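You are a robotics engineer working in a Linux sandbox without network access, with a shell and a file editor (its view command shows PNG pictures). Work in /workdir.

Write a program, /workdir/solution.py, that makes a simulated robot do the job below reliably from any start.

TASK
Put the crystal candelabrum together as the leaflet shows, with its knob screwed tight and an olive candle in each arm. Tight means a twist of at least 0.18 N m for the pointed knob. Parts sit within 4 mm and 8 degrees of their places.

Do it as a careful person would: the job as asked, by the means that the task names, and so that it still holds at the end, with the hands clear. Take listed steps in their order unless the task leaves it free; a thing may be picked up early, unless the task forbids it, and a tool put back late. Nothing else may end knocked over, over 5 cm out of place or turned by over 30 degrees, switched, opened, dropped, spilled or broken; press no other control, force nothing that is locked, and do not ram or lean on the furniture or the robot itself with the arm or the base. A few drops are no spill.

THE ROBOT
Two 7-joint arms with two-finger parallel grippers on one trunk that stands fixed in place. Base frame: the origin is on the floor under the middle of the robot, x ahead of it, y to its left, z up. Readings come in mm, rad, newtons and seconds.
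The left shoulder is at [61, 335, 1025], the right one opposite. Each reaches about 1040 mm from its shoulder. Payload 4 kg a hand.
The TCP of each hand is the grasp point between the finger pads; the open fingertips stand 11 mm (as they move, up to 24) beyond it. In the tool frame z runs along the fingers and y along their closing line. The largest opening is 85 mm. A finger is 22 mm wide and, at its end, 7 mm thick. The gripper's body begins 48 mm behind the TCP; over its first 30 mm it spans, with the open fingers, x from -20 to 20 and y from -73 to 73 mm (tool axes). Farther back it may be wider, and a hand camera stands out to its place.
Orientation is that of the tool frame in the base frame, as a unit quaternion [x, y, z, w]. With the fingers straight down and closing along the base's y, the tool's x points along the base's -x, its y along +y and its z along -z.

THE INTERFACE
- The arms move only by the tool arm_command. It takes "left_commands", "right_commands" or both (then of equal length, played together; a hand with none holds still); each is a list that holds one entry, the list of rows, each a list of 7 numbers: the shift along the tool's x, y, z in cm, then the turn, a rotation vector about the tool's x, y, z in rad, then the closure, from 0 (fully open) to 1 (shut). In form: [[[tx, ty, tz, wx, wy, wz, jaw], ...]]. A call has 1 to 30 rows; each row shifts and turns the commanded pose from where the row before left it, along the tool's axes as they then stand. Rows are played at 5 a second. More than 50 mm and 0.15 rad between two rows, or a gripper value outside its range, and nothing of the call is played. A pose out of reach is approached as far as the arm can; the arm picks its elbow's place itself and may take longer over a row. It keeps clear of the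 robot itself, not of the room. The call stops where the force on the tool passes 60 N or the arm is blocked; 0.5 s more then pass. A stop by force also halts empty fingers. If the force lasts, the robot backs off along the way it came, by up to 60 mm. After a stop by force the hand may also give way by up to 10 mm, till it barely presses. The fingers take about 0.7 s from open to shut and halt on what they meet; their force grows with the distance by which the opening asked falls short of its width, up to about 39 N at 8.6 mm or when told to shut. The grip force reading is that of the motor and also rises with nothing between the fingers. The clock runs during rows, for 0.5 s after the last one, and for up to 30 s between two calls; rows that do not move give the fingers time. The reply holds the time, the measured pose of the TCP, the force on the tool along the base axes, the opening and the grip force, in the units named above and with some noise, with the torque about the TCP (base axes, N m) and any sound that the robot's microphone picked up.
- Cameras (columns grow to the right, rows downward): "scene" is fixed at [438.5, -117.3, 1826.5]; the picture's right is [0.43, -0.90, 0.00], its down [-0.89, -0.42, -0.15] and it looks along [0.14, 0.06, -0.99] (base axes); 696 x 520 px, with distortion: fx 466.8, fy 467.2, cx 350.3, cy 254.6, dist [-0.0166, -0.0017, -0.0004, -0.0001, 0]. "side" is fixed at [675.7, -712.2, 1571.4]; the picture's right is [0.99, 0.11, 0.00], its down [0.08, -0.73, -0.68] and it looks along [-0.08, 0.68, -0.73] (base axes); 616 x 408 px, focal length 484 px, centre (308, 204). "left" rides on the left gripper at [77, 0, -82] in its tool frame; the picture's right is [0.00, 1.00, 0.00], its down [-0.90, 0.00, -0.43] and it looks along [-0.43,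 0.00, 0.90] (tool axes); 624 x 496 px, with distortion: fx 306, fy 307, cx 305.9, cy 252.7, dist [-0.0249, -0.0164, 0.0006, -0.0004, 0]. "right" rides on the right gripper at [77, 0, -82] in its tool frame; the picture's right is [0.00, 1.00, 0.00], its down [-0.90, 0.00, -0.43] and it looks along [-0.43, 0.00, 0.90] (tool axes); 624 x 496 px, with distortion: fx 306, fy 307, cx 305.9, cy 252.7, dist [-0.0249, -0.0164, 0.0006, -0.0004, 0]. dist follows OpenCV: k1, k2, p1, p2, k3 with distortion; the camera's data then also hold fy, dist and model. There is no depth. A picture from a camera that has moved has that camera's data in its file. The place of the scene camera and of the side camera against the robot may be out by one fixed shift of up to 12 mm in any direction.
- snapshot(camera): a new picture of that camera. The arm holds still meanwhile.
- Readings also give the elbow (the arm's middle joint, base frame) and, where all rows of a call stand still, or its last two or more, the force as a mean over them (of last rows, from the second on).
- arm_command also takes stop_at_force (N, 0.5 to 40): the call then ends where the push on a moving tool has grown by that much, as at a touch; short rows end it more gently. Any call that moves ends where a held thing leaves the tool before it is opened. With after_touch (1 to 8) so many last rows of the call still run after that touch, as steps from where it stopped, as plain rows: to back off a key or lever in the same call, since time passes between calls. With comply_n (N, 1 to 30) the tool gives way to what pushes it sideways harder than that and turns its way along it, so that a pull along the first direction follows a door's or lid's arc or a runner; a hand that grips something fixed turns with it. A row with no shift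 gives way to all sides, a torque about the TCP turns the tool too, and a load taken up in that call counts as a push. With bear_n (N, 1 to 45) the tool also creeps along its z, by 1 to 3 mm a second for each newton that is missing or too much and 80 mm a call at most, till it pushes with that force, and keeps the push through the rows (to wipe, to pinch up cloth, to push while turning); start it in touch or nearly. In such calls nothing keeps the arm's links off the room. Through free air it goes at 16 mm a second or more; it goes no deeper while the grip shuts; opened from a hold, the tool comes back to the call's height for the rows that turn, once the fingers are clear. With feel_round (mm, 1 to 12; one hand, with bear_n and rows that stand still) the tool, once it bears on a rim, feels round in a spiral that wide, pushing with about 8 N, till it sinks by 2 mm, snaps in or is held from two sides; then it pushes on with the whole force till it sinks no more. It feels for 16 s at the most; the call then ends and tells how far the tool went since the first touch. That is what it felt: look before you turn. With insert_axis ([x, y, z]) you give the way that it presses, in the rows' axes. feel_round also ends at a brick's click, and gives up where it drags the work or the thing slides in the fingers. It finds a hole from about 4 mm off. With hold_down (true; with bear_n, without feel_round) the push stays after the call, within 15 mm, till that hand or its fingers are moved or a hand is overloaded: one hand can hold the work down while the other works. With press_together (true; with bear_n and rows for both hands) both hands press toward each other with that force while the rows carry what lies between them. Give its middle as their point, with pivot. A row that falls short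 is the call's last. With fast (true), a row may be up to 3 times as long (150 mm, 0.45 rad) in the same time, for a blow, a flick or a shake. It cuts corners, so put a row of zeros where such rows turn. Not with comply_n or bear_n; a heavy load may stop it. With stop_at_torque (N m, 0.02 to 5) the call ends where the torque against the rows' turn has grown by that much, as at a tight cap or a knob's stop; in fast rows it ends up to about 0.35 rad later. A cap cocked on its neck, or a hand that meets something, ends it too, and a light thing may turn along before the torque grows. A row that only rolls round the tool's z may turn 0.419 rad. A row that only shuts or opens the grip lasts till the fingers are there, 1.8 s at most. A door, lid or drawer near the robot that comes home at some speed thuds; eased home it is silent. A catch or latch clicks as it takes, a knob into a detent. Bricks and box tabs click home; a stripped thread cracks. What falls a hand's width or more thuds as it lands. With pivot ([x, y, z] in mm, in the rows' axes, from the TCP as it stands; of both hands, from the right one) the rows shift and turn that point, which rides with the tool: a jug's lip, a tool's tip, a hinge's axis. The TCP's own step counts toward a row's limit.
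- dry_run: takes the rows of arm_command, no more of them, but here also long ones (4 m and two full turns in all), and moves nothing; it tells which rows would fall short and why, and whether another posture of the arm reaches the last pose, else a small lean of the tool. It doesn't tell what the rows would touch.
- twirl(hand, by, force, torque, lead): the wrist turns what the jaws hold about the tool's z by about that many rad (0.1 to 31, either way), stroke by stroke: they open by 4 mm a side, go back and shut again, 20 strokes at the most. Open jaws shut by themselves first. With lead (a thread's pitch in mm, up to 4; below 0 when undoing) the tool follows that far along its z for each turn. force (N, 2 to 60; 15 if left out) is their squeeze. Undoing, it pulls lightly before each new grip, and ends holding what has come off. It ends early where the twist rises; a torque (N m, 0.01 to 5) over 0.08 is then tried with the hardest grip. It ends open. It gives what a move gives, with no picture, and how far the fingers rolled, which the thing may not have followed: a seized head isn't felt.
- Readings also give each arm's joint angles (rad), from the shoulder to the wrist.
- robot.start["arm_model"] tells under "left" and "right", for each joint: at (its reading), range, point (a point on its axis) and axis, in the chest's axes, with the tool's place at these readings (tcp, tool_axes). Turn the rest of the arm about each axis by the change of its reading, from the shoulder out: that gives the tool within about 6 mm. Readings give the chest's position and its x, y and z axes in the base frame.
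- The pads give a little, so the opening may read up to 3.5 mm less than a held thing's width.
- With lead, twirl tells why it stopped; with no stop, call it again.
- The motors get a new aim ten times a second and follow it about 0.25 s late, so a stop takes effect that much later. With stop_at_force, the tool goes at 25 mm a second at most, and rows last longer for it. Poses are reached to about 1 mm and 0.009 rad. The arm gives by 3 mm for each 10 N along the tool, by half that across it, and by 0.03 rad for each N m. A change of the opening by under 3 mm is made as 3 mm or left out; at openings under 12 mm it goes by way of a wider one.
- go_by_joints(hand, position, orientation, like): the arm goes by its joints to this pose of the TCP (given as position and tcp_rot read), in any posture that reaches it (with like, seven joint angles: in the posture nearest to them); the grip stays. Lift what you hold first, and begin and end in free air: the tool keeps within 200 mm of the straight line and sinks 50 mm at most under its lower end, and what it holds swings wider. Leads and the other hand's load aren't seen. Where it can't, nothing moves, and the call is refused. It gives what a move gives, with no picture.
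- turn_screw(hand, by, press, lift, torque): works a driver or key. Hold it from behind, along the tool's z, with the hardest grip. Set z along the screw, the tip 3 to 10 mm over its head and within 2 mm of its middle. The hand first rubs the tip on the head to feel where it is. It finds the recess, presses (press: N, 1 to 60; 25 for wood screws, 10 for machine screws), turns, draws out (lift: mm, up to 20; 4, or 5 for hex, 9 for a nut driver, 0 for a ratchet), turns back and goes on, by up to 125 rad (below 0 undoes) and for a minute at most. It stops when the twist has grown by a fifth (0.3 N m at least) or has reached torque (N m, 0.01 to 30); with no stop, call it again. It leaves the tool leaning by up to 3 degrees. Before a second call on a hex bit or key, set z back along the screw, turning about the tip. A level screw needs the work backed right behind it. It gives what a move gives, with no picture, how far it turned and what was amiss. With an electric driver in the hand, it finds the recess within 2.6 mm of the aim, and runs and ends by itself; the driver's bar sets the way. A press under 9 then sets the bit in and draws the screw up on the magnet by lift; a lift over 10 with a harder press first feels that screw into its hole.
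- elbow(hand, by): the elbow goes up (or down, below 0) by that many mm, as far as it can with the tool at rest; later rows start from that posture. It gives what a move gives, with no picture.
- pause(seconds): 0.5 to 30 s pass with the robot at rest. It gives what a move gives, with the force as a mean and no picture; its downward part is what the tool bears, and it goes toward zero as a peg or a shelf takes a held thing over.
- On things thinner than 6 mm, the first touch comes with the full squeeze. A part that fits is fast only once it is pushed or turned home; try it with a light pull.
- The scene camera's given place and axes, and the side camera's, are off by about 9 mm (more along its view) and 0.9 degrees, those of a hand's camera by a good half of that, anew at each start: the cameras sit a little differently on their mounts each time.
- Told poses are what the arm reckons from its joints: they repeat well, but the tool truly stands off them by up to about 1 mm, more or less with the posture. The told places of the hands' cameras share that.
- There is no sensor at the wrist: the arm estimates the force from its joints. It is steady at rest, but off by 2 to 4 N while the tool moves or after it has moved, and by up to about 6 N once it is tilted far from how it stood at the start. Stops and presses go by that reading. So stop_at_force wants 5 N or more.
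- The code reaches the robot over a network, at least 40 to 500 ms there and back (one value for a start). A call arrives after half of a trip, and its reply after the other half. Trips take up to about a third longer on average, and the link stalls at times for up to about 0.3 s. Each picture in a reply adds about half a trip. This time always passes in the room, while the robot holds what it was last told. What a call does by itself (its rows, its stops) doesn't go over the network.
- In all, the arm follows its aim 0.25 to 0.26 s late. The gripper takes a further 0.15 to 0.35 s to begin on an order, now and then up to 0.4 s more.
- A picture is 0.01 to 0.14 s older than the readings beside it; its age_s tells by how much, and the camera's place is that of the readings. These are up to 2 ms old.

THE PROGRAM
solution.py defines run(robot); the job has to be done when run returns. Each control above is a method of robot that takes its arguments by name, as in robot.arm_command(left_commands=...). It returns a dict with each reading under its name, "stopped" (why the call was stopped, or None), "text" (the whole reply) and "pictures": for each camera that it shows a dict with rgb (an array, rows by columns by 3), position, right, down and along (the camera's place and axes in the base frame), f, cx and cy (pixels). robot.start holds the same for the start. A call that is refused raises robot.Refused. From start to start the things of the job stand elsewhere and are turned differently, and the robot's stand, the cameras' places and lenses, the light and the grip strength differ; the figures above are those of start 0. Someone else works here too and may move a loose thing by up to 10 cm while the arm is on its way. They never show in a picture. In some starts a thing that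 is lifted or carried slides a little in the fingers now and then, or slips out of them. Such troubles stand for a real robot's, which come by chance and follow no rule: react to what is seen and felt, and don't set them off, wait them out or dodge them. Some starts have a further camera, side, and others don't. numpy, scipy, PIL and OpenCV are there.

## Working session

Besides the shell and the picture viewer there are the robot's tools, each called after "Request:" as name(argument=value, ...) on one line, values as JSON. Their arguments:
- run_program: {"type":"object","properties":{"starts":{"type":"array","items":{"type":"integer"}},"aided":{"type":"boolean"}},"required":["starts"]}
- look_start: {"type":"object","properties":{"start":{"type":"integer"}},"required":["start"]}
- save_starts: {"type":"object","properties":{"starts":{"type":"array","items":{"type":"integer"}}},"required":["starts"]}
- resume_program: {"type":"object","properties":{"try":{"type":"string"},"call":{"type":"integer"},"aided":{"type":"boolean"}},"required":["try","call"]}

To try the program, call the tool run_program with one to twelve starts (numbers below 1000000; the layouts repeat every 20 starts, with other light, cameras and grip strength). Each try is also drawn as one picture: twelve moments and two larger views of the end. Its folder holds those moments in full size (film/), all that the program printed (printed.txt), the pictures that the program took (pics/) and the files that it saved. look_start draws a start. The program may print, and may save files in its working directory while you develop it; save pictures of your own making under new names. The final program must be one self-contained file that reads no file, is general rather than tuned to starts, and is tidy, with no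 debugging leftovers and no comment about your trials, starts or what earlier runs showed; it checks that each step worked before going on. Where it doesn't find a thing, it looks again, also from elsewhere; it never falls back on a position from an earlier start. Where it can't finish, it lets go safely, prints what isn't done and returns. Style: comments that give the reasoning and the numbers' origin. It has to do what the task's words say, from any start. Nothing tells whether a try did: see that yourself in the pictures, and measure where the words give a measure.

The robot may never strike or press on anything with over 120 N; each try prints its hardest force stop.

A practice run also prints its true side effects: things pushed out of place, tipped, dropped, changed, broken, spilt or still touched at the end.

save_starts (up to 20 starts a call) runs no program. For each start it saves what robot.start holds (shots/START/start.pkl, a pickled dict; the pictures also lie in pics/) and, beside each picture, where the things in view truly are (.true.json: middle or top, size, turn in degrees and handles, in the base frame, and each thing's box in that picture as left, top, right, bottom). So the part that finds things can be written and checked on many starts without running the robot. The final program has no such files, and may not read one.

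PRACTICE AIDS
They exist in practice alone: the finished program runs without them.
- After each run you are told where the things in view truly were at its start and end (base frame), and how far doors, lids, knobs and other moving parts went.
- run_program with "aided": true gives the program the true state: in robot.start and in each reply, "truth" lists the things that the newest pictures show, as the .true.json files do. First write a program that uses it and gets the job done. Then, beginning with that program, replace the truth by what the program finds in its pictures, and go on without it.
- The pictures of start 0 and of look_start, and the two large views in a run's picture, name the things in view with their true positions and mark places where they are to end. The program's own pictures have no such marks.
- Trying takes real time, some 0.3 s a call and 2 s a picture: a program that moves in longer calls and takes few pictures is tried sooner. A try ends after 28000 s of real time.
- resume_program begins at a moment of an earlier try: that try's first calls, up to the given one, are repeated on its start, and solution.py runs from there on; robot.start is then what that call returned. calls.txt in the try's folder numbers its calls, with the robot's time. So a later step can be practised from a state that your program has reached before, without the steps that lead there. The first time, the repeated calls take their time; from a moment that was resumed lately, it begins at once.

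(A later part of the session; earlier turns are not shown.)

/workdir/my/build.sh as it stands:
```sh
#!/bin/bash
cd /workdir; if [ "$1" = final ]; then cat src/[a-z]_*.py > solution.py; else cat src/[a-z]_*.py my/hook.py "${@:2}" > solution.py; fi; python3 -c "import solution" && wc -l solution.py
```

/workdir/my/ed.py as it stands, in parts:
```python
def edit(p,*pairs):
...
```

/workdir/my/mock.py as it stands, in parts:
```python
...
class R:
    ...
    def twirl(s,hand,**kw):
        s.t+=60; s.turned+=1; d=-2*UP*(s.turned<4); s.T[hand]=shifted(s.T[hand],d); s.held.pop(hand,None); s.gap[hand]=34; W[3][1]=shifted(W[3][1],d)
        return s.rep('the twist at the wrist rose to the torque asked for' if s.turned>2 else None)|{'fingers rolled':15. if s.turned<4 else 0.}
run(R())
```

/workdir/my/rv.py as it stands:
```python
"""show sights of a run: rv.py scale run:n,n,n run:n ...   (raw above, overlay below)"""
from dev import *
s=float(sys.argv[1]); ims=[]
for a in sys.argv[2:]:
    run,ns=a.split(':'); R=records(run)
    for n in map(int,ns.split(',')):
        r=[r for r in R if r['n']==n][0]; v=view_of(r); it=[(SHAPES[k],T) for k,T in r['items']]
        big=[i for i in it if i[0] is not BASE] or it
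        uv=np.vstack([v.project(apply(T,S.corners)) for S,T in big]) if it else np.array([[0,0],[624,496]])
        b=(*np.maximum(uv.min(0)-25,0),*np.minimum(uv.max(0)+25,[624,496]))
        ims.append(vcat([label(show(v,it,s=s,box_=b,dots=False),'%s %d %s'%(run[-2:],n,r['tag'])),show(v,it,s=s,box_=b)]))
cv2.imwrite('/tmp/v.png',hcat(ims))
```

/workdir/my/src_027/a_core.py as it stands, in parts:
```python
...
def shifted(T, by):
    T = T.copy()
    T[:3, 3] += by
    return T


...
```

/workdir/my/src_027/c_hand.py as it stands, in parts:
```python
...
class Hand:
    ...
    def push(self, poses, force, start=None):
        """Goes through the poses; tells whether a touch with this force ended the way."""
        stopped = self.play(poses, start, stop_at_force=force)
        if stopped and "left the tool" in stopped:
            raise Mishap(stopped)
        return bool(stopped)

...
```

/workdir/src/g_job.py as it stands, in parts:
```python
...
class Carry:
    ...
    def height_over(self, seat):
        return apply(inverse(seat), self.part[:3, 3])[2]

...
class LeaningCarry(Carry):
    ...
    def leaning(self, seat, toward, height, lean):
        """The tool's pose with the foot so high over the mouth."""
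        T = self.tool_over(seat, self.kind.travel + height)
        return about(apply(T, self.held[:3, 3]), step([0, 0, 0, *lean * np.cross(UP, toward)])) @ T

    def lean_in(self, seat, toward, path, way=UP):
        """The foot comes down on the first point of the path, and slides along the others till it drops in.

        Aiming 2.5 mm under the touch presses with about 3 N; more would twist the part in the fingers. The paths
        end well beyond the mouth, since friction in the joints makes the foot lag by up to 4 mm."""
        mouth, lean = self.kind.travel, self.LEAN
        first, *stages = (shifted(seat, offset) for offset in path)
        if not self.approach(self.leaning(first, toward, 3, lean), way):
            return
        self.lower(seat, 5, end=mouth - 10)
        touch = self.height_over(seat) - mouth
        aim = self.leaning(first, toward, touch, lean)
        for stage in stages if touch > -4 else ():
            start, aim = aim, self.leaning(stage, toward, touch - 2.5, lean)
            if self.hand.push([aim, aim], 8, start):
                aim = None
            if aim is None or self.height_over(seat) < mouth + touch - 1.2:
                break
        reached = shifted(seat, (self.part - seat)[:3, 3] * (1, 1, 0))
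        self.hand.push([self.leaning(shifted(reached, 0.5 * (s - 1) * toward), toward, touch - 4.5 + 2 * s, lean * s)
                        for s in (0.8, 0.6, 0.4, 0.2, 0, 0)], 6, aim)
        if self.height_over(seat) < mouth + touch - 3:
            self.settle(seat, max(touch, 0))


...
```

```bash
cd /workdir/my; python3 - <<'EOF'
from ed import edit
edit('src/g_job.py',
('''        aim = self.leaning(first, toward, touch, lean)
        for stage in stages if touch > -4 else ():
''','''        inside = touch < -4  # it has gone straight in, and would wedge if it went deeper while leaning
        aim = self.leaning(first, toward, touch, lean)
        for stage in () if inside else stages:
'''),
('''        self.hand.push([self.leaning(shifted(reached, 0.5 * (s - 1) * toward), toward, touch - 4.5 + 2 * s, lean * s)
                        for s in (0.8, 0.6, 0.4, 0.2, 0, 0)], 6, aim)
        if self.height_over(seat) < mouth + touch - 3:
''','''        self.hand.push([self.leaning(shifted(reached, 0.5 * (s - 1) * toward), toward,
                                     touch if inside else touch - 4.5 + 2 * s, lean * s)
                        for s in (0.8, 0.6, 0.4, 0.2, 0, 0)], 6, aim)
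        if inside or self.height_over(seat) < mouth + touch - 3:
'''))
EOF
cd /workdir; awk 'length>120 {print FILENAME": "FNR": "length}' src/*.py; for d in runs/030_*; do echo "== $d $(grep -c withdraw $d/log.txt) withdraws"; grep -A16 "PLAN.*knob" $d/log.txt | grep "shows\|twirl\|feel\|tight" | cut -c12-110 | tr '\n' '|'; grep -B1 tight $d/log.txt | cut -c12-60 | tr '\n' '|'; echo; done | sed "s/the twist at the wrist rose to the torque asked for/TQ/g; s/'fingers rolled: //g; s/, 'strokes: [0-9]*'//g" | cut -c1-420; grep -h "withdraw" -B8 runs/030_start105/log.txt | cut -c1-130 | head -60
```

```text
== runs/030_start100 0 withdraws
  feel [605.4 -12.3 922.2] [2.3 1.  0.7]|  shows True [ 0.8 -0.4  0. ] s1.02|   ! twirl None [15.533']|   ! twirl None [12.741']|   ! twirl TQ [9.809', 'strokes: |   ! twirl TQ [0.017', 'strokes: |  shows True [-1.7 -0.9  0. ] s1.03|  tight [605.5 -11.2 969.4]|  shows True [-1.7 -0.9  0. ] s1.03|  tight [605.5 -11.2 969.4]|
== runs/030_start101 0 withdraws
  feel [604.4 -11.  923.5] [ 1.  -2.2  1.9]|  shows True [-1.6 -0.9  0. ] s0.80|   ! twirl None [15.533']|   ! twirl None [16.057']|   ! twirl TQ [6.51', 'strokes: 5|   ! twirl TQ [0.017', 'strokes: |  shows True [-1.1 -0.1  0. ] s0.88|  tight [604.6 -10.3 967.9]|  shows True [-1.1 -0.1  0. ] s0.88|  tight [604.6 -10.3 967.9]|
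== runs/030_start102 0 withdraws
  feel [603.3 -11.3 924.8] [1.6 1.3 2.3]|  shows True [-1.7 -1.1  0. ] s0.97|   ! twirl None [15.882']|   ! twirl None [12.566']|   ! twirl TQ [9.652', 'strokes: |   ! twirl TQ [0.035', 'strokes: |  shows True [-2.1 -0.3  0. ] s0.93|  tight [603.6 -10.1 970.6]|  shows True [-2.1 -0.3  0. ] s0.93|  tight [603.6 -10.1 970.6]|
== runs/030_start103 1 withdraws
  feel [604.6  -9.  922.7] [ 1.2 -0.1  0. ]|  shows True [-0.4  0.9  0. ] s1.09|   ! twirl None [15.708']|   ! twirl None [15.882']|   ! twirl TQ [6.51', 'strokes: 5|   ! twirl TQ [0.017', 'strokes: |  shows True [-1.2 -0.5  0. ] s0.85|  tight [605.1 -10.4 968.9]|  shows True [-1.2 -0.5  0. ] s0.85|  tight [605.1 -10.4 968.9]|
== runs/030_start104 0 withdraws
  feel [603.9 -11.7 922.1] [0.1 0.2 0.7]|  shows True [-1.4 -1.3  0. ] s0.96|   ! twirl None [15.708']|   ! twirl None [12.741']|   ! twirl TQ [9.634', 'strokes: |   ! twirl TQ [0.017', 'strokes: |  shows True [-1.8 -1.1  0. ] s0.99|  tight [604.5 -10.8 971.9]|  shows True [-1.8 -1.1  0. ] s0.99|  tight [604.5 -10.8 971.9]|
== runs/030_start105 3 withdraws
  feel [604.9 -10.2 922.7] [ 1.7 -0.9  2.1]|  shows True [-0.1 -0.2  0. ] s0.93|   ! twirl None [15.708']|   ! twirl None [12.741']|   ! twirl TQ [9.652', 'strokes: |   ! twirl TQ [0.017', 'strokes: |  shows True [-1.4 -1.1  0. ] s0.89|  tight [605.3 -10.2 969. ]|  shows True [-1.4 -1.1  0. ] s0.89|  tight [605.3 -10.2 969. ]|
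== runs/030_start97 0 withdraws
  feel [604.5  -8.6 922.9] [-0.3  1.3  0.4]|  shows True [-0.2  0.3  0. ] s0.83|   ! twirl None [15.882']|   ! twirl None [15.708']|   ! twirl TQ [6.51', 'strokes: 5|   ! twirl TQ [0.017', 'strokes: |  shows True [-0.8 -0.4  0. ] s0.96|  tight [604.6 -10.6 966.9]|  shows True [-0.8 -0.4  0. ] s0.96|  tight [604.6 -10.6 966.9]|
== runs/030_start98 0 withdraws
  feel [606.4 -12.1 923.1] [-0.1  0.2  1.1]|  shows True [ 0.5 -1.5  0. ] s0.92|   ! twirl None [15.882']|   ! twirl None [12.566']|   ! twirl TQ [11.886', 'strokes:|   ! twirl TQ [9.076', 'strokes: |   ! twirl it turns too hard, or the strokes slip, at about 0.28 N m [4.8', 'strok|   ! twirl TQ [4.538', 'strokes: |   ! twirl TQ [0.035', 'strokes: |  shows True [-1.4 -1.3  0. ] s0.89|  tight [605.1 -10.7 969. ]|
== runs/030_start99 1 withdraws
  feel [605.5 -12.  923.5] [ 0.2  0.  -2.9]|  shows True [ 0.3 -0.2  0. ] s1.05|   ! twirl None [15.533']|   ! twirl None [12.741']|   ! twirl TQ [9.826', 'strokes: |   ! twirl TQ [0.035', 'strokes: |  shows True [-0.6 -0.8  0. ] s0.86|  tight [605.1 -10.5 967.8]|  shows True [-0.6 -0.8  0. ] s0.86|  tight [605.1 -10.5 967.8]|
 121   389    toward [0.6 0.8 0. ]
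 127   397   aim True [-0.2  0.3  0.7] [0.  0.3 0.1]
 128   399   lower True [-1.2 -1.7 22.1] F [ 0.3  0.8 -1.3]
 129   400     lean False [ 0.  -0.5 22. ] F [-0.5 -0.2  0.4] gap 19.2
 130   401     lean False [ 1.5  1.5 21.3] F [-2.9 -1.2  0.4] gap 19.6
 131   402     lean False [ 1.6  1.4 21.2] F [-3.7 -1.1  0.1] gap 19.6
 132   403     lean False [ 1.5  1.9 20.9] F [-4.7 -0.1  0.7] gap 19.6
 133   404     lean True [ 0.7  3.2 19.9] F [-0.9  1.5 -2. ] gap 19.6
 134   405   withdraw True [ 2.3  1.8 28.4] F [ 0.2  1.1 -1.2]
--
 136   407    toward [0.6 0.8 0. ]
 142   414   aim True [ 0.2 -0.   0.7] [-0.1 -0.1  0.2]
 143   416   lower True [-1.5 -1.5 22.1] F [0.1 1.5 0.2]
 144   417     lean False [ 0.4 -1.3 21.7] F [-0.3 -0.4  2.8] gap 19.2
 145   418     lean False [ 1.6  0.4 21.7] F [-1.4  0.2  1.9] gap 19.2
 146   419     lean False [ 3.3  1.3 22.1] F [-1.8  0.1  2. ] gap 19.2
 147   420     lean False [ 3.9  2.2 21.7] F [-1.7  0.4  1.9] gap 19.2
 148   422     lean False [ 4.1  1.6 21.8] F [1.  1.4 4.4] gap 19.6
 149   422   withdraw True [ 3.1  0.8 22.7] F [ 0.3  1.3 -3.1]
--
 151   424    toward [0.6 0.8 0. ]
 157   432   aim True [-0.1  0.3 -0.1] [ 0.1 -0.2 -0.2]
 158   434   lower True [-1.3 -1.5 19. ] F [-0.8  0.7 -1.9]
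 159   435     lean False [ 0.   0.4 19.2] F [-1.1  0.1  2.2] gap 19.6
 160   436     lean False [ 0.6  1.1 19.1] F [-1.9  0.1  0.9] gap 19.6
 161   437     lean False [ 2.4  1.9 19.3] F [-1.5 -0.2  1.4] gap 19.6
 162   438     lean False [ 4.4  1.6 19. ] F [-2.2 -1.1  1.7] gap 19.6
 163   440     lean False [ 4.3  1.7 19.1] F [1.4 1.4 3.4] gap 19.6
 164   441   withdraw True [ 3.9  0.4 22.7] F [-1.1  0.7 -3.8]
```

```bash
cd /workdir; awk '$1>=110 && $1<=185' runs/030_start105/log.txt | grep -v "lean False" | cut -c1-150; python3 my/rv.py 1 030_start105:121,136,151,166; grep -h -B3 -A12 withdraw runs/030_start103/log.txt runs/030_start99/log.txt | cut -c1-130
```

```text
 111   370   shows True [-1.4 -1.1  0. ] s0.89
 111   370   tight [605.3 -10.2 969. ]
 113   374 PLAN 0.3s arm  (65.6, 0, 58) left from [566. 253. 785.] [23.5 14.   2.6] to [627.  -9. 835.] [112.5  15.    0. ]
 115   377   pre d [ 0.7 -0.4  0. ] [-89.7   2.7   0. ] s0.94 j7 126
 119   384   took gap 19.2 grip 28.6 held [ 0.4  0.  -0.2]
 121   389   part d [-0.   0.6  0.3] [0.2 0.3 0.8] s0.37 j7 36
 121   389   guide d [-0.   0.5  0. ] [605.9  -8.5 832.4] yaw -0.8 s0.56
 121   389    toward [0.6 0.8 0. ]
 127   397   aim True [-0.2  0.3  0.7] [0.  0.3 0.1]
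 128   399   lower True [-1.2 -1.7 22.1] F [ 0.3  0.8 -1.3]
 133   404     lean True [ 0.7  3.2 19.9] F [-0.9  1.5 -2. ] gap 19.6
 134   405   withdraw True [ 2.3  1.8 28.4] F [ 0.2  1.1 -1.2]
 136   407   part d [-0.2  0.9  0.4] [0.  0.4 0.8] s0.33 j7 36
 136   407   guide d [0.1 0.  0. ] [605.9  -8.5 832.4] yaw -0.6 s0.55
 136   407    toward [0.6 0.8 0. ]
 142   414   aim True [ 0.2 -0.   0.7] [-0.1 -0.1  0.2]
 143   416   lower True [-1.5 -1.5 22.1] F [0.1 1.5 0.2]
 149   422   withdraw True [ 3.1  0.8 22.7] F [ 0.3  1.3 -3.1]
 151   424   part d [-0.3  0.1 -0. ] [-0.  -0.  -0.4] s0.35 j7 38
 151   424   guide d [0.1 0.3 0. ] [606.   -8.2 832.4] yaw -1.1 s0.54
 151   424    toward [0.6 0.8 0. ]
 157   432   aim True [-0.1  0.3 -0.1] [ 0.1 -0.2 -0.2]
 158   434   lower True [-1.3 -1.5 19. ] F [-0.8  0.7 -1.9]
 164   441   withdraw True [ 3.9  0.4 22.7] F [-1.1  0.7 -3.8]
 166   442   part d [-0.1 -0.   0. ] [0.2 0.1 0.2] s0.33 j7 38
 166   442   guide d [-0.2 -0.4  0. ] [605.8  -8.7 832.4] yaw -0.6 s0.56
 166   442    toward [0.6 0.8 0. ]
 169   446   aim True [ 0.3 -0.1 -0.9] [-0.3 -0.  -0.1]
 170   448   lower True [-1.2 -2.2 19.1] F [0.3 0.9 0.1]
 176   455   lower True [-0.1  1.4  4.8] F [-0.9 -0.4 -0.4]
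 177   458   lower True [ 0.7  0.2 -2.6] F [-0.8  0.2 -0.1]
 178   458   is_in True ratio 1.33
 182   462   shows True [0.2 0.6 0. ] s0.98
 183   462 PLAN 0.2s arm  (65.6, 0, 58) left from [690. 253. 785.] [156.8   9.   -2.5] to [606. -30. 835.] [156.9  10.    0. ]
 185   465   pre d [-1.  -0.3  0. ] [-89.6   2.7   0. ] s1.08 j7 4
  67   112   lower True [ 0.2 -0.  55.1] F [ 0.3 -0.5 -3. ]
  68   112   lower True [ 0.6 -0.3 56. ] F [ 1.3 -1.1 -4.8]
  69   114   lower True [ 0.2  0.2 55.6] F [ 1.2 -1.2 -4.8]
  70   115   withdraw True [ 1.  -0.1 79. ] F [ 2.2 -1.5 -3.7]
  72   117   part d [-0.   0.  -0.1] [-0.1 -0.   0.1] s0.73 j7 -19
  72   117   guide d [0.4 0.4 0. ] [605.3  -9.2 744.5] yaw -0.0 s0.95
  78   124   aim True [-0.4  0.7 -0.1] [ 0.1 -0.3 -0.1]
  79   130   lower True [-0.4 -0.  -0.2] F [ 1.8 -1.4 -1.6]
  83   133   shows True [-0.2 -0.3  0. ] s1.00
  85   137 PLAN 0.3s small bead  (0, 0, 18) right from [ 660. -135.  763.] [-111.1   10.     0. ] to [605.  -9. 854.] [-112.5   10
  87   141   pre d [-0.6 -1.4  0. ] [0.4 0.  0. ] s0.92 j7 54
  91   148   took gap 30.3 grip 32.8 held [-0.1  0.  -0.1]
  93   150   part d [-0.   0.2  0.1] [-0.  -0.3  0.5] s0.47 j7 37
  93   150   guide d [-0.6 -1.7  0. ] [604.7 -10.9 744.5] yaw -0.0 s0.87
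  96   154   aim True [ 0.1 -0.1  0.2] [-0.4 -0.1 -0.3]
  97   159   lower True [ 0.5 -0.5  0.2] F [1.  0.1 0. ]
--
 370   752   guide d [0.1 0.1 0. ] [605.1 -97.1 833.3] yaw -90.0 s0.66
 376   760   aim True [-0.6  0.4  0.2] [-0.2  0.1  0.1]
 377   762   lower True [-0.   0.8 20.1] F [ 3.   1.  -2.1]
 378   763   withdraw True [-0.9 -0.2 30.5] F [ 2.7 -0.4 -3.9]
 380   765   part d [0.  0.2 0. ] [ 0.  -0.1  0.1] s0.47 j7 4
 380   765   guide d [ 0.1 -0.3  0. ] [605.2 -97.4 833.3] yaw -90.0 s0.76
 380   765    toward [ 0.5 -0.9  0. ]
 386   772   aim True [-0.9 -0.3  0.3] [-0.2 -0.1  0.3]
 387   774   lower False [ 0.6  1.  10. ] F [ 1.5 -0.2  1.8]
 388   776     lean False [1.1 1.1 3.3] F [ 0.9  1.9 -3. ] gap 12.7
 389   778   lower True [ 1.1  1.2 -0. ] F [ 1.6 -0.1 -0.6]
 393   781   shows True [ 0.4 -1.1  0. ] s1.12
 394   781 PLAN 0.6s candle  (0, 0, 85) right from [ 625. -230.  803.] [-150.1   10.1   -0.4] to [516. -10. 882.] [-150.    11.7  
 396   785   pre d [-0.3 -0.6 -0. ] [-0.  -0.6  0.5] s1.05 j7 16
 400   793   took gap 12.7 grip 23.5 held [-0.2  0.  -0.4]
 402   796   part d [-0.5 -0.3  0.1] [ 0.  -0.   0.1] s0.50 j7 -14
```

View /tmp/v.png

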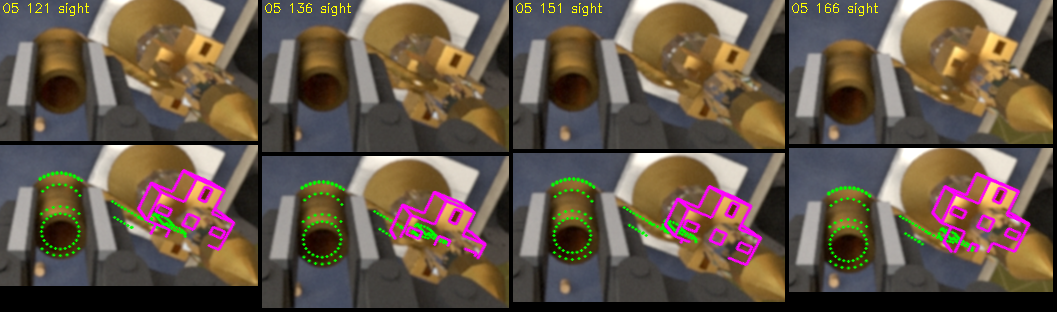

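```bash
cd /workdir; my/build.sh dev; python3 my/mock.py 8 2>&1 | tail -3; my/build.sh final; rm -rf my/src_031; cp -r src my/src_031; cp solution.py my/final_031.py
```

```text
1903 solution.py
done: the candelabrum is together
1794 solution.py
```

Request:
run_program(starts=[106,107,108,109,110,111,112,113,114])

```text
start 106: the program ran to its end; ended at 991 s after 435 calls; force stops 0; side effects: none; picture: runs/031_start106/film.png
truly, at the start (base frame, mm): large crystal bead middle [670.0, 125.0, 771.0], turned -90.0 degrees; small crystal bead middle [660.0, -135.0, 763.0], turned -90.0 degrees; slotted hub middle [575.0, 125.0, 756.0], turned -90.0 degrees; candle arm middle [751.0, 266.0, 781.0], turned -90.0 degrees; candle arm middle [689.0, 266.0, 781.0], turned -90.0 degrees; candle arm middle [627.0, 266.0, 781.0], turned -90.0 degrees; candle arm middle [565.0, 266.0, 781.0], turned -90.0 degrees; crystal drip ring middle [710.0, -220.0, 750.0], turned -90.0 degrees; crystal drip ring middle [710.0, -315.0, 750.0], turned -90.0 degrees; crystal drip ring middle [792.0, -220.0, 750.0], turned -90.0 degrees; crystal drip ring middle [792.0, -315.0, 750.0], turned -90.0 degrees; olive candle middle [560.0, -230.0, 807.0], turned -90.0 degrees; olive candle middle [560.0, -310.0, 807.0], turned -90.0 degrees; olive candle middle [625.0, -230.0, 807.0], turned -90.0 degrees; olive candle middle [625.0, -310.0, 807.0], turned -90.0 degrees; pointed knob middle [575.0, -135.0, 763.0], turned -90.0 degrees
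truly, at the end (base frame, mm): large crystal bead middle [606.0, -10.0, 807.0], turned -90.0 degrees; small crystal bead middle [606.0, -9.0, 873.0], turned -46.0 degrees; slotted hub middle [606.0, -10.0, 844.0], turned -91.0 degrees; candle arm middle [605.0, -71.0, 869.0], turned -91.0 degrees; candle arm middle [606.0, 50.0, 869.0], turned 89.0 degrees; candle arm middle [545.0, -9.0, 869.0], turned 179.0 degrees; candle arm middle [666.0, -11.0, 869.0], turned -1.0 degrees; crystal drip ring middle [606.0, 78.0, 884.0], turned -92.0 degrees; crystal drip ring middle [695.0, -12.0, 884.0], turned -120.0 degrees; crystal drip ring middle [517.0, -9.0, 884.0], turned -179.0 degrees; crystal drip ring middle [606.0, -100.0, 884.0], turned -92.0 degrees; olive candle middle [605.0, -102.0, 945.0], turned -92.0 degrees; olive candle middle [515.0, -9.0, 945.0], turned -91.0 degrees; olive candle middle [697.0, -12.0, 945.0], turned -77.0 degrees; olive candle middle [607.0, 81.0, 945.0], turned -90.0 degrees; pointed knob middle [605.0, -10.0, 909.0], turned -120.0 degrees
knob: stopped in row 5 (right hand): the held thing left the tool; the commanded pose is now the measured one
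ring: stopped in row 5 (right hand): the held thing left the tool; the commanded pose is now the measured one
done: the candelabrum is together

start 107: the program ran to its end; ended at 806 s after 366 calls; force stops 0; side effects: none; picture: runs/031_start107/film.png
truly, at the start (base frame, mm): large crystal bead middle [670.0, 125.0, 771.0], turned -90.0 degrees; small crystal bead middle [660.0, -135.0, 763.0], turned -90.0 degrees; slotted hub middle [575.0, 125.0, 756.0], turned -90.0 degrees; candle arm middle [751.0, 266.0, 781.0], turned -90.0 degrees; candle arm middle [689.0, 266.0, 781.0], turned -90.0 degrees; candle arm middle [627.0, 266.0, 781.0], turned -90.0 degrees; candle arm middle [565.0, 266.0, 781.0], turned -90.0 degrees; crystal drip ring middle [710.0, -220.0, 750.0], turned -90.0 degrees; crystal drip ring middle [710.0, -315.0, 750.0], turned -90.0 degrees; crystal drip ring middle [792.0, -220.0, 750.0], turned -90.0 degrees; crystal drip ring middle [792.0, -315.0, 750.0], turned -90.0 degrees; olive candle middle [560.0, -230.0, 807.0], turned -90.0 degrees; olive candle middle [560.0, -310.0, 807.0], turned -90.0 degrees; olive candle middle [625.0, -230.0, 807.0], turned -90.0 degrees; olive candle middle [625.0, -310.0, 807.0], turned -90.0 degrees; pointed knob middle [575.0, -135.0, 763.0], turned -90.0 degrees
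truly, at the end (base frame, mm): large crystal bead middle [605.0, -10.0, 807.0], turned -91.0 degrees; small crystal bead middle [605.0, -9.0, 873.0], turned -92.0 degrees; slotted hub middle [605.0, -9.0, 844.0], turned -90.0 degrees; candle arm middle [605.0, -70.0, 869.0], turned -90.0 degrees; candle arm middle [605.0, 51.0, 869.0], turned 90.0 degrees; candle arm middle [544.0, -9.0, 869.0], turned 180.0 degrees; candle arm middle [665.0, -9.0, 869.0], turned 0.0 degrees; crystal drip ring middle [606.0, 80.0, 884.0], turned -91.0 degrees; crystal drip ring middle [694.0, -10.0, 884.0], turned -119.0 degrees; crystal drip ring middle [516.0, -9.0, 884.0], turned -79.0 degrees; crystal drip ring middle [605.0, -98.0, 884.0], turned -91.0 degrees; olive candle middle [605.0, 82.0, 945.0], turned -90.0 degrees; olive candle middle [696.0, -9.0, 945.0], turned -91.0 degrees; olive candle middle [604.0, -101.0, 945.0], turned -90.0 degrees; olive candle middle [513.0, -9.0, 945.0], turned -90.0 degrees; pointed knob middle [605.0, -10.0, 909.0], turned -120.0 degrees
done: the candelabrum is together

start 108: the program ran to its end; ended at 749 s after 357 calls; force stops 0; side effects: none; picture: runs/031_start108/film.png
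truly, at the start (base frame, mm): large crystal bead middle [670.0, 125.0, 771.0], turned -90.0 degrees; small crystal bead middle [660.0, -135.0, 763.0], turned -90.0 degrees; slotted hub middle [575.0, 125.0, 756.0], turned -90.0 degrees; candle arm middle [751.0, 266.0, 781.0], turned -90.0 degrees; candle arm middle [689.0, 266.0, 781.0], turned -90.0 degrees; candle arm middle [627.0, 266.0, 781.0], turned -90.0 degrees; candle arm middle [565.0, 266.0, 781.0], turned -90.0 degrees; crystal drip ring middle [710.0, -220.0, 750.0], turned -90.0 degrees; crystal drip ring middle [710.0, -315.0, 750.0], turned -90.0 degrees; crystal drip ring middle [792.0, -220.0, 750.0], turned -90.0 degrees; crystal drip ring middle [792.0, -315.0, 750.0], turned -90.0 degrees; olive candle middle [560.0, -230.0, 807.0], turned -90.0 degrees; olive candle middle [560.0, -310.0, 807.0], turned -90.0 degrees; olive candle middle [625.0, -230.0, 807.0], turned -90.0 degrees; olive candle middle [625.0, -310.0, 807.0], turned -90.0 degrees; pointed knob middle [575.0, -135.0, 763.0], turned -90.0 degrees
truly, at the end (base frame, mm): large crystal bead middle [606.0, -10.0, 807.0], turned -90.0 degrees; small crystal bead middle [606.0, -9.0, 873.0], turned -90.0 degrees; slotted hub middle [605.0, -10.0, 844.0], turned -91.0 degrees; candle arm middle [605.0, -71.0, 869.0], turned -91.0 degrees; candle arm middle [606.0, 51.0, 869.0], turned 89.0 degrees; candle arm middle [544.0, -10.0, 869.0], turned 179.0 degrees; candle arm middle [666.0, -11.0, 869.0], turned -1.0 degrees; crystal drip ring middle [606.0, 79.0, 884.0], turned -85.0 degrees; crystal drip ring middle [695.0, -11.0, 884.0], turned -120.0 degrees; crystal drip ring middle [517.0, -9.0, 884.0], turned -94.0 degrees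; crystal drip ring middle [605.0, -99.0, 884.0], turned -92.0 degrees; olive candle middle [605.0, -101.0, 945.0], turned -91.0 degrees; olive candle middle [606.0, 81.0, 945.0], turned -90.0 degrees; olive candle middle [697.0, -11.0, 945.0], turned -75.0 degrees; olive candle middle [514.0, -9.0, 945.0], turned -90.0 degrees; pointed knob middle [605.0, -10.0, 909.0], turned -143.0 degrees
done: the candelabrum is together

start 109: the program ran to its end; ended at 791 s after 403 calls; force stops 0; side effects: none; picture: runs/031_start109/film.png
truly, at the start (base frame, mm): large crystal bead middle [670.0, 125.0, 771.0], turned -90.0 degrees; small crystal bead middle [660.0, -135.0, 763.0], turned -90.0 degrees; slotted hub middle [575.0, 125.0, 756.0], turned -90.0 degrees; candle arm middle [751.0, 266.0, 781.0], turned -90.0 degrees; candle arm middle [689.0, 266.0, 781.0], turned -90.0 degrees; candle arm middle [627.0, 266.0, 781.0], turned -90.0 degrees; candle arm middle [565.0, 266.0, 781.0], turned -90.0 degrees; crystal drip ring middle [710.0, -220.0, 750.0], turned -90.0 degrees; crystal drip ring middle [710.0, -315.0, 750.0], turned -90.0 degrees; crystal drip ring middle [792.0, -220.0, 750.0], turned -90.0 degrees; crystal drip ring middle [792.0, -315.0, 750.0], turned -90.0 degrees; olive candle middle [560.0, -230.0, 807.0], turned -90.0 degrees; olive candle middle [560.0, -310.0, 807.0], turned -90.0 degrees; olive candle middle [625.0, -230.0, 807.0], turned -90.0 degrees; olive candle middle [625.0, -310.0, 807.0], turned -90.0 degrees; pointed knob middle [575.0, -135.0, 763.0], turned -90.0 degrees
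truly, at the end (base frame, mm): large crystal bead middle [605.0, -10.0, 807.0], turned -91.0 degrees; small crystal bead middle [606.0, -9.0, 873.0], turned -90.0 degrees; slotted hub middle [606.0, -10.0, 844.0], turned -90.0 degrees; candle arm middle [606.0, -71.0, 869.0], turned -90.0 degrees; candle arm middle [606.0, 50.0, 869.0], turned 90.0 degrees; candle arm middle [545.0, -10.0, 869.0], turned 180.0 degrees; candle arm middle [666.0, -11.0, 869.0], turned 0.0 degrees; crystal drip ring middle [606.0, 79.0, 884.0], turned -94.0 degrees; crystal drip ring middle [517.0, -10.0, 884.0], turned -112.0 degrees; crystal drip ring middle [695.0, -10.0, 884.0], turned -60.0 degrees; crystal drip ring middle [607.0, -99.0, 884.0], turned -83.0 degrees; olive candle middle [606.0, 81.0, 945.0], turned -90.0 degrees; olive candle middle [697.0, -11.0, 945.0], turned -91.0 degrees; olive candle middle [606.0, -102.0, 945.0], turned -90.0 degrees; olive candle middle [514.0, -10.0, 945.0], turned -90.0 degrees; pointed knob middle [605.0, -10.0, 909.0], turned -91.0 degrees
ring: stopped in row 6 (right hand): the held thing left the tool; the commanded pose is now the measured one
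done: the candelabrum is together

start 110: the program ran to its end; ended at 758 s after 366 calls; force stops 0; side effects: none; picture: runs/031_start110/film.png
truly, at the start (base frame, mm): large crystal bead middle [670.0, 125.0, 771.0], turned -90.0 degrees; small crystal bead middle [660.0, -135.0, 763.0], turned -90.0 degrees; slotted hub middle [575.0, 125.0, 756.0], turned -90.0 degrees; candle arm middle [751.0, 266.0, 781.0], turned -90.0 degrees; candle arm middle [689.0, 266.0, 781.0], turned -90.0 degrees; candle arm middle [627.0, 266.0, 781.0], turned -90.0 degrees; candle arm middle [565.0, 266.0, 781.0], turned -90.0 degrees; crystal drip ring middle [710.0, -220.0, 750.0], turned -90.0 degrees; crystal drip ring middle [710.0, -315.0, 750.0], turned -90.0 degrees; crystal drip ring middle [792.0, -220.0, 750.0], turned -90.0 degrees; crystal drip ring middle [792.0, -315.0, 750.0], turned -90.0 degrees; olive candle middle [560.0, -230.0, 807.0], turned -90.0 degrees; olive candle middle [560.0, -310.0, 807.0], turned -90.0 degrees; olive candle middle [625.0, -230.0, 807.0], turned -90.0 degrees; olive candle middle [625.0, -310.0, 807.0], turned -90.0 degrees; pointed knob middle [575.0, -135.0, 763.0], turned -90.0 degrees
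truly, at the end (base frame, mm): large crystal bead middle [606.0, -9.0, 807.0], turned -91.0 degrees; small crystal bead middle [606.0, -10.0, 873.0], turned -90.0 degrees; slotted hub middle [605.0, -10.0, 844.0], turned -90.0 degrees; candle arm middle [545.0, -11.0, 869.0], turned -180.0 degrees; candle arm middle [605.0, 50.0, 869.0], turned 90.0 degrees; candle arm middle [606.0, -71.0, 869.0], turned -90.0 degrees; candle arm middle [666.0, -10.0, 869.0], turned 0.0 degrees; crystal drip ring middle [695.0, -10.0, 884.0], turned -89.0 degrees; crystal drip ring middle [516.0, -11.0, 884.0], turned -89.0 degrees; crystal drip ring middle [607.0, -99.0, 884.0], turned -121.0 degrees; crystal drip ring middle [605.0, 79.0, 884.0], turned -120.0 degrees; olive candle middle [606.0, -102.0, 945.0], turned -90.0 degrees; olive candle middle [605.0, 81.0, 945.0], turned -90.0 degrees; olive candle middle [696.0, -10.0, 945.0], turned -76.0 degrees; olive candle middle [514.0, -11.0, 945.0], turned -90.0 degrees; pointed knob middle [605.0, -10.0, 909.0], turned -120.0 degrees
done: the candelabrum is together

start 111: the program ran to its end; ended at 828 s after 393 calls; force stops 0; side effects: none; picture: runs/031_start111/film.png
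truly, at the start (base frame, mm): large crystal bead middle [670.0, 125.0, 771.0], turned -90.0 degrees; small crystal bead middle [660.0, -135.0, 763.0], turned -90.0 degrees; slotted hub middle [575.0, 125.0, 756.0], turned -90.0 degrees; candle arm middle [751.0, 266.0, 781.0], turned -90.0 degrees; candle arm middle [689.0, 266.0, 781.0], turned -90.0 degrees; candle arm middle [627.0, 266.0, 781.0], turned -90.0 degrees; candle arm middle [565.0, 266.0, 781.0], turned -90.0 degrees; crystal drip ring middle [710.0, -220.0, 750.0], turned -90.0 degrees; crystal drip ring middle [710.0, -315.0, 750.0], turned -90.0 degrees; crystal drip ring middle [792.0, -220.0, 750.0], turned -90.0 degrees; crystal drip ring middle [792.0, -315.0, 750.0], turned -90.0 degrees; olive candle middle [560.0, -230.0, 807.0], turned -90.0 degrees; olive candle middle [560.0, -310.0, 807.0], turned -90.0 degrees; olive candle middle [625.0, -230.0, 807.0], turned -90.0 degrees; olive candle middle [625.0, -310.0, 807.0], turned -90.0 degrees; pointed knob middle [575.0, -135.0, 763.0], turned -90.0 degrees
truly, at the end (base frame, mm): large crystal bead middle [606.0, -10.0, 807.0], turned -90.0 degrees; small crystal bead middle [606.0, -9.0, 873.0], turned -90.0 degrees; slotted hub middle [606.0, -9.0, 844.0], turned -90.0 degrees; candle arm middle [545.0, -9.0, 869.0], turned 180.0 degrees; candle arm middle [605.0, 51.0, 869.0], turned 90.0 degrees; candle arm middle [606.0, -70.0, 869.0], turned -90.0 degrees; candle arm middle [666.0, -9.0, 869.0], turned 0.0 degrees; crystal drip ring middle [605.0, 80.0, 884.0], turned -29.0 degrees; crystal drip ring middle [695.0, -9.0, 884.0], turned -121.0 degrees; crystal drip ring middle [606.0, -98.0, 884.0], turned -92.0 degrees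; crystal drip ring middle [517.0, -9.0, 884.0], turned -30.0 degrees; olive candle middle [697.0, -9.0, 945.0], turned -106.0 degrees; olive candle middle [605.0, 82.0, 945.0], turned -90.0 degrees; olive candle middle [514.0, -9.0, 945.0], turned -90.0 degrees; olive candle middle [606.0, -100.0, 945.0], turned -90.0 degrees; pointed knob middle [605.0, -10.0, 909.0], turned -122.0 degrees
arm: stopped in row 5 (left hand): the held thing left the tool; the commanded pose is now the measured one
done: the candelabrum is together

start 112: the program ran to its end; ended at 821 s after 396 calls; force stops 0; side effects: none; picture: runs/031_start112/film.png
truly, at the start (base frame, mm): large crystal bead middle [670.0, 125.0, 771.0], turned -90.0 degrees; small crystal bead middle [660.0, -135.0, 763.0], turned -90.0 degrees; slotted hub middle [575.0, 125.0, 756.0], turned -90.0 degrees; candle arm middle [751.0, 266.0, 781.0], turned -90.0 degrees; candle arm middle [689.0, 266.0, 781.0], turned -90.0 degrees; candle arm middle [627.0, 266.0, 781.0], turned -90.0 degrees; candle arm middle [565.0, 266.0, 781.0], turned -90.0 degrees; crystal drip ring middle [710.0, -220.0, 750.0], turned -90.0 degrees; crystal drip ring middle [710.0, -315.0, 750.0], turned -90.0 degrees; crystal drip ring middle [792.0, -220.0, 750.0], turned -90.0 degrees; crystal drip ring middle [792.0, -315.0, 750.0], turned -90.0 degrees; olive candle middle [560.0, -230.0, 807.0], turned -90.0 degrees; olive candle middle [560.0, -310.0, 807.0], turned -90.0 degrees; olive candle middle [625.0, -230.0, 807.0], turned -90.0 degrees; olive candle middle [625.0, -310.0, 807.0], turned -90.0 degrees; pointed knob middle [575.0, -135.0, 763.0], turned -90.0 degrees
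truly, at the end (base frame, mm): large crystal bead middle [605.0, -10.0, 807.0], turned -90.0 degrees; small crystal bead middle [606.0, -10.0, 873.0], turned -90.0 degrees; slotted hub middle [606.0, -10.0, 844.0], turned -90.0 degrees; candle arm middle [545.0, -9.0, 869.0], turned 179.0 degrees; candle arm middle [606.0, -70.0, 869.0], turned -90.0 degrees; candle arm middle [606.0, 51.0, 869.0], turned 90.0 degrees; candle arm middle [667.0, -10.0, 869.0], turned 0.0 degrees; crystal drip ring middle [606.0, -98.0, 884.0], turned -91.0 degrees; crystal drip ring middle [695.0, -11.0, 884.0], turned -121.0 degrees; crystal drip ring middle [516.0, -9.0, 884.0], turned -92.0 degrees; crystal drip ring middle [607.0, 79.0, 884.0], turned -30.0 degrees; olive candle middle [607.0, 82.0, 945.0], turned -90.0 degrees; olive candle middle [697.0, -10.0, 945.0], turned -91.0 degrees; olive candle middle [514.0, -9.0, 945.0], turned -91.0 degrees; olive candle middle [606.0, -101.0, 945.0], turned -91.0 degrees; pointed knob middle [605.0, -10.0, 909.0], turned -121.0 degrees
hub: stopped in row 5 (left hand): the held thing left the tool; the commanded pose is now the measured one
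done: the candelabrum is together

start 113: the program ran to its end; ended at 775 s after 346 calls; force stops 0; side effects: none; picture: runs/031_start113/film.png
truly, at the start (base frame, mm): large crystal bead middle [670.0, 125.0, 771.0], turned -90.0 degrees; small crystal bead middle [660.0, -135.0, 763.0], turned -90.0 degrees; slotted hub middle [575.0, 125.0, 756.0], turned -90.0 degrees; candle arm middle [751.0, 266.0, 781.0], turned -90.0 degrees; candle arm middle [689.0, 266.0, 781.0], turned -90.0 degrees; candle arm middle [627.0, 266.0, 781.0], turned -90.0 degrees; candle arm middle [565.0, 266.0, 781.0], turned -90.0 degrees; crystal drip ring middle [710.0, -220.0, 750.0], turned -90.0 degrees; crystal drip ring middle [710.0, -315.0, 750.0], turned -90.0 degrees; crystal drip ring middle [792.0, -220.0, 750.0], turned -90.0 degrees; crystal drip ring middle [792.0, -315.0, 750.0], turned -90.0 degrees; olive candle middle [560.0, -230.0, 807.0], turned -90.0 degrees; olive candle middle [560.0, -310.0, 807.0], turned -90.0 degrees; olive candle middle [625.0, -230.0, 807.0], turned -90.0 degrees; olive candle middle [625.0, -310.0, 807.0], turned -90.0 degrees; pointed knob middle [575.0, -135.0, 763.0], turned -90.0 degrees
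truly, at the end (base frame, mm): large crystal bead middle [606.0, -10.0, 807.0], turned -90.0 degrees; small crystal bead middle [605.0, -9.0, 873.0], turned -91.0 degrees; slotted hub middle [605.0, -9.0, 844.0], turned -90.0 degrees; candle arm middle [605.0, -70.0, 869.0], turned -90.0 degrees; candle arm middle [606.0, 51.0, 869.0], turned 90.0 degrees; candle arm middle [545.0, -9.0, 869.0], turned 179.0 degrees; candle arm middle [666.0, -10.0, 869.0], turned 0.0 degrees; crystal drip ring middle [606.0, 80.0, 884.0], turned -92.0 degrees; crystal drip ring middle [694.0, -10.0, 884.0], turned -120.0 degrees; crystal drip ring middle [606.0, -98.0, 884.0], turned -58.0 degrees; crystal drip ring middle [517.0, -8.0, 884.0], turned -30.0 degrees; olive candle middle [606.0, 82.0, 945.0], turned -90.0 degrees; olive candle middle [697.0, -10.0, 945.0], turned -106.0 degrees; olive candle middle [605.0, -101.0, 945.0], turned -90.0 degrees; olive candle middle [514.0, -8.0, 945.0], turned -90.0 degrees; pointed knob middle [605.0, -10.0, 909.0], turned -126.0 degrees
done: the candelabrum is together

start 114: the program ran to its end; ended at 873 s after 359 calls; force stops 0; side effects: none; picture: runs/031_start114/film.png
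truly, at the start (base frame, mm): large crystal bead middle [670.0, 125.0, 771.0], turned -90.0 degrees; small crystal bead middle [660.0, -135.0, 763.0], turned -90.0 degrees; slotted hub middle [575.0, 125.0, 756.0], turned -90.0 degrees; candle arm middle [751.0, 266.0, 781.0], turned -90.0 degrees; candle arm middle [689.0, 266.0, 781.0], turned -90.0 degrees; candle arm middle [627.0, 266.0, 781.0], turned -90.0 degrees; candle arm middle [565.0, 266.0, 781.0], turned -90.0 degrees; crystal drip ring middle [710.0, -220.0, 750.0], turned -90.0 degrees; crystal drip ring middle [710.0, -315.0, 750.0], turned -90.0 degrees; crystal drip ring middle [792.0, -220.0, 750.0], turned -90.0 degrees; crystal drip ring middle [792.0, -315.0, 750.0], turned -90.0 degrees; olive candle middle [560.0, -230.0, 807.0], turned -90.0 degrees; olive candle middle [560.0, -310.0, 807.0], turned -90.0 degrees; olive candle middle [625.0, -230.0, 807.0], turned -90.0 degrees; olive candle middle [625.0, -310.0, 807.0], turned -90.0 degrees; pointed knob middle [575.0, -135.0, 763.0], turned -90.0 degrees
truly, at the end (base frame, mm): large crystal bead middle [606.0, -10.0, 807.0], turned -90.0 degrees; small crystal bead middle [605.0, -9.0, 873.0], turned -89.0 degrees; slotted hub middle [606.0, -10.0, 844.0], turned -90.0 degrees; candle arm middle [545.0, -10.0, 869.0], turned -180.0 degrees; candle arm middle [606.0, 50.0, 869.0], turned 90.0 degrees; candle arm middle [606.0, -71.0, 869.0], turned -90.0 degrees; candle arm middle [666.0, -10.0, 869.0], turned 0.0 degrees; crystal drip ring middle [605.0, 79.0, 884.0], turned -89.0 degrees; crystal drip ring middle [695.0, -10.0, 884.0], turned -120.0 degrees; crystal drip ring middle [517.0, -10.0, 884.0], turned -60.0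 degrees; crystal drip ring middle [606.0, -99.0, 884.0], turned -90.0 degrees; olive candle middle [606.0, -101.0, 945.0], turned -90.0 degrees; olive candle middle [697.0, -10.0, 945.0], turned -105.0 degrees; olive candle middle [514.0, -10.0, 945.0], turned -89.0 degrees; olive candle middle [606.0, 81.0, 945.0], turned -89.0 degrees; pointed knob middle [605.0, -10.0, 909.0], turned -133.0 degrees
done: the candelabrum is together
```

View /workdir/runs/031_start106/film.png

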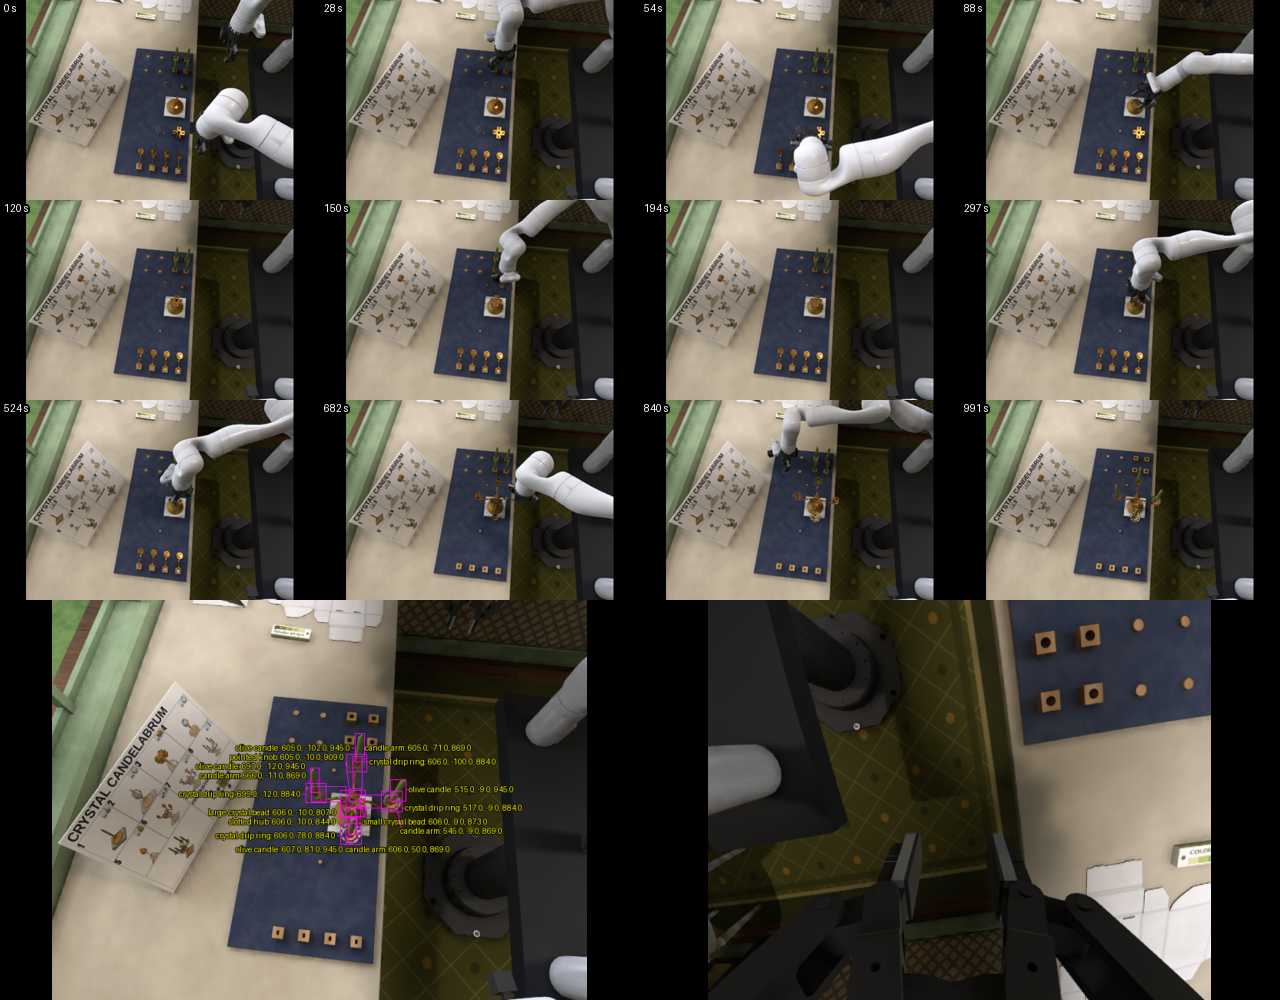

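```bash
cd /workdir; cmp solution.py my/final_031.py && echo same
```

```text
same
```

```bash
cd /workdir; cmp solution.py my/final_031.py && echo same; wc -l solution.py; ls runs | tail -12
```

```text
same
1794 solution.py
030_start97
030_start98
030_start99
031_start106
031_start107
031_start108
031_start109
031_start110
031_start111
031_start112
031_start113
031_start114
```

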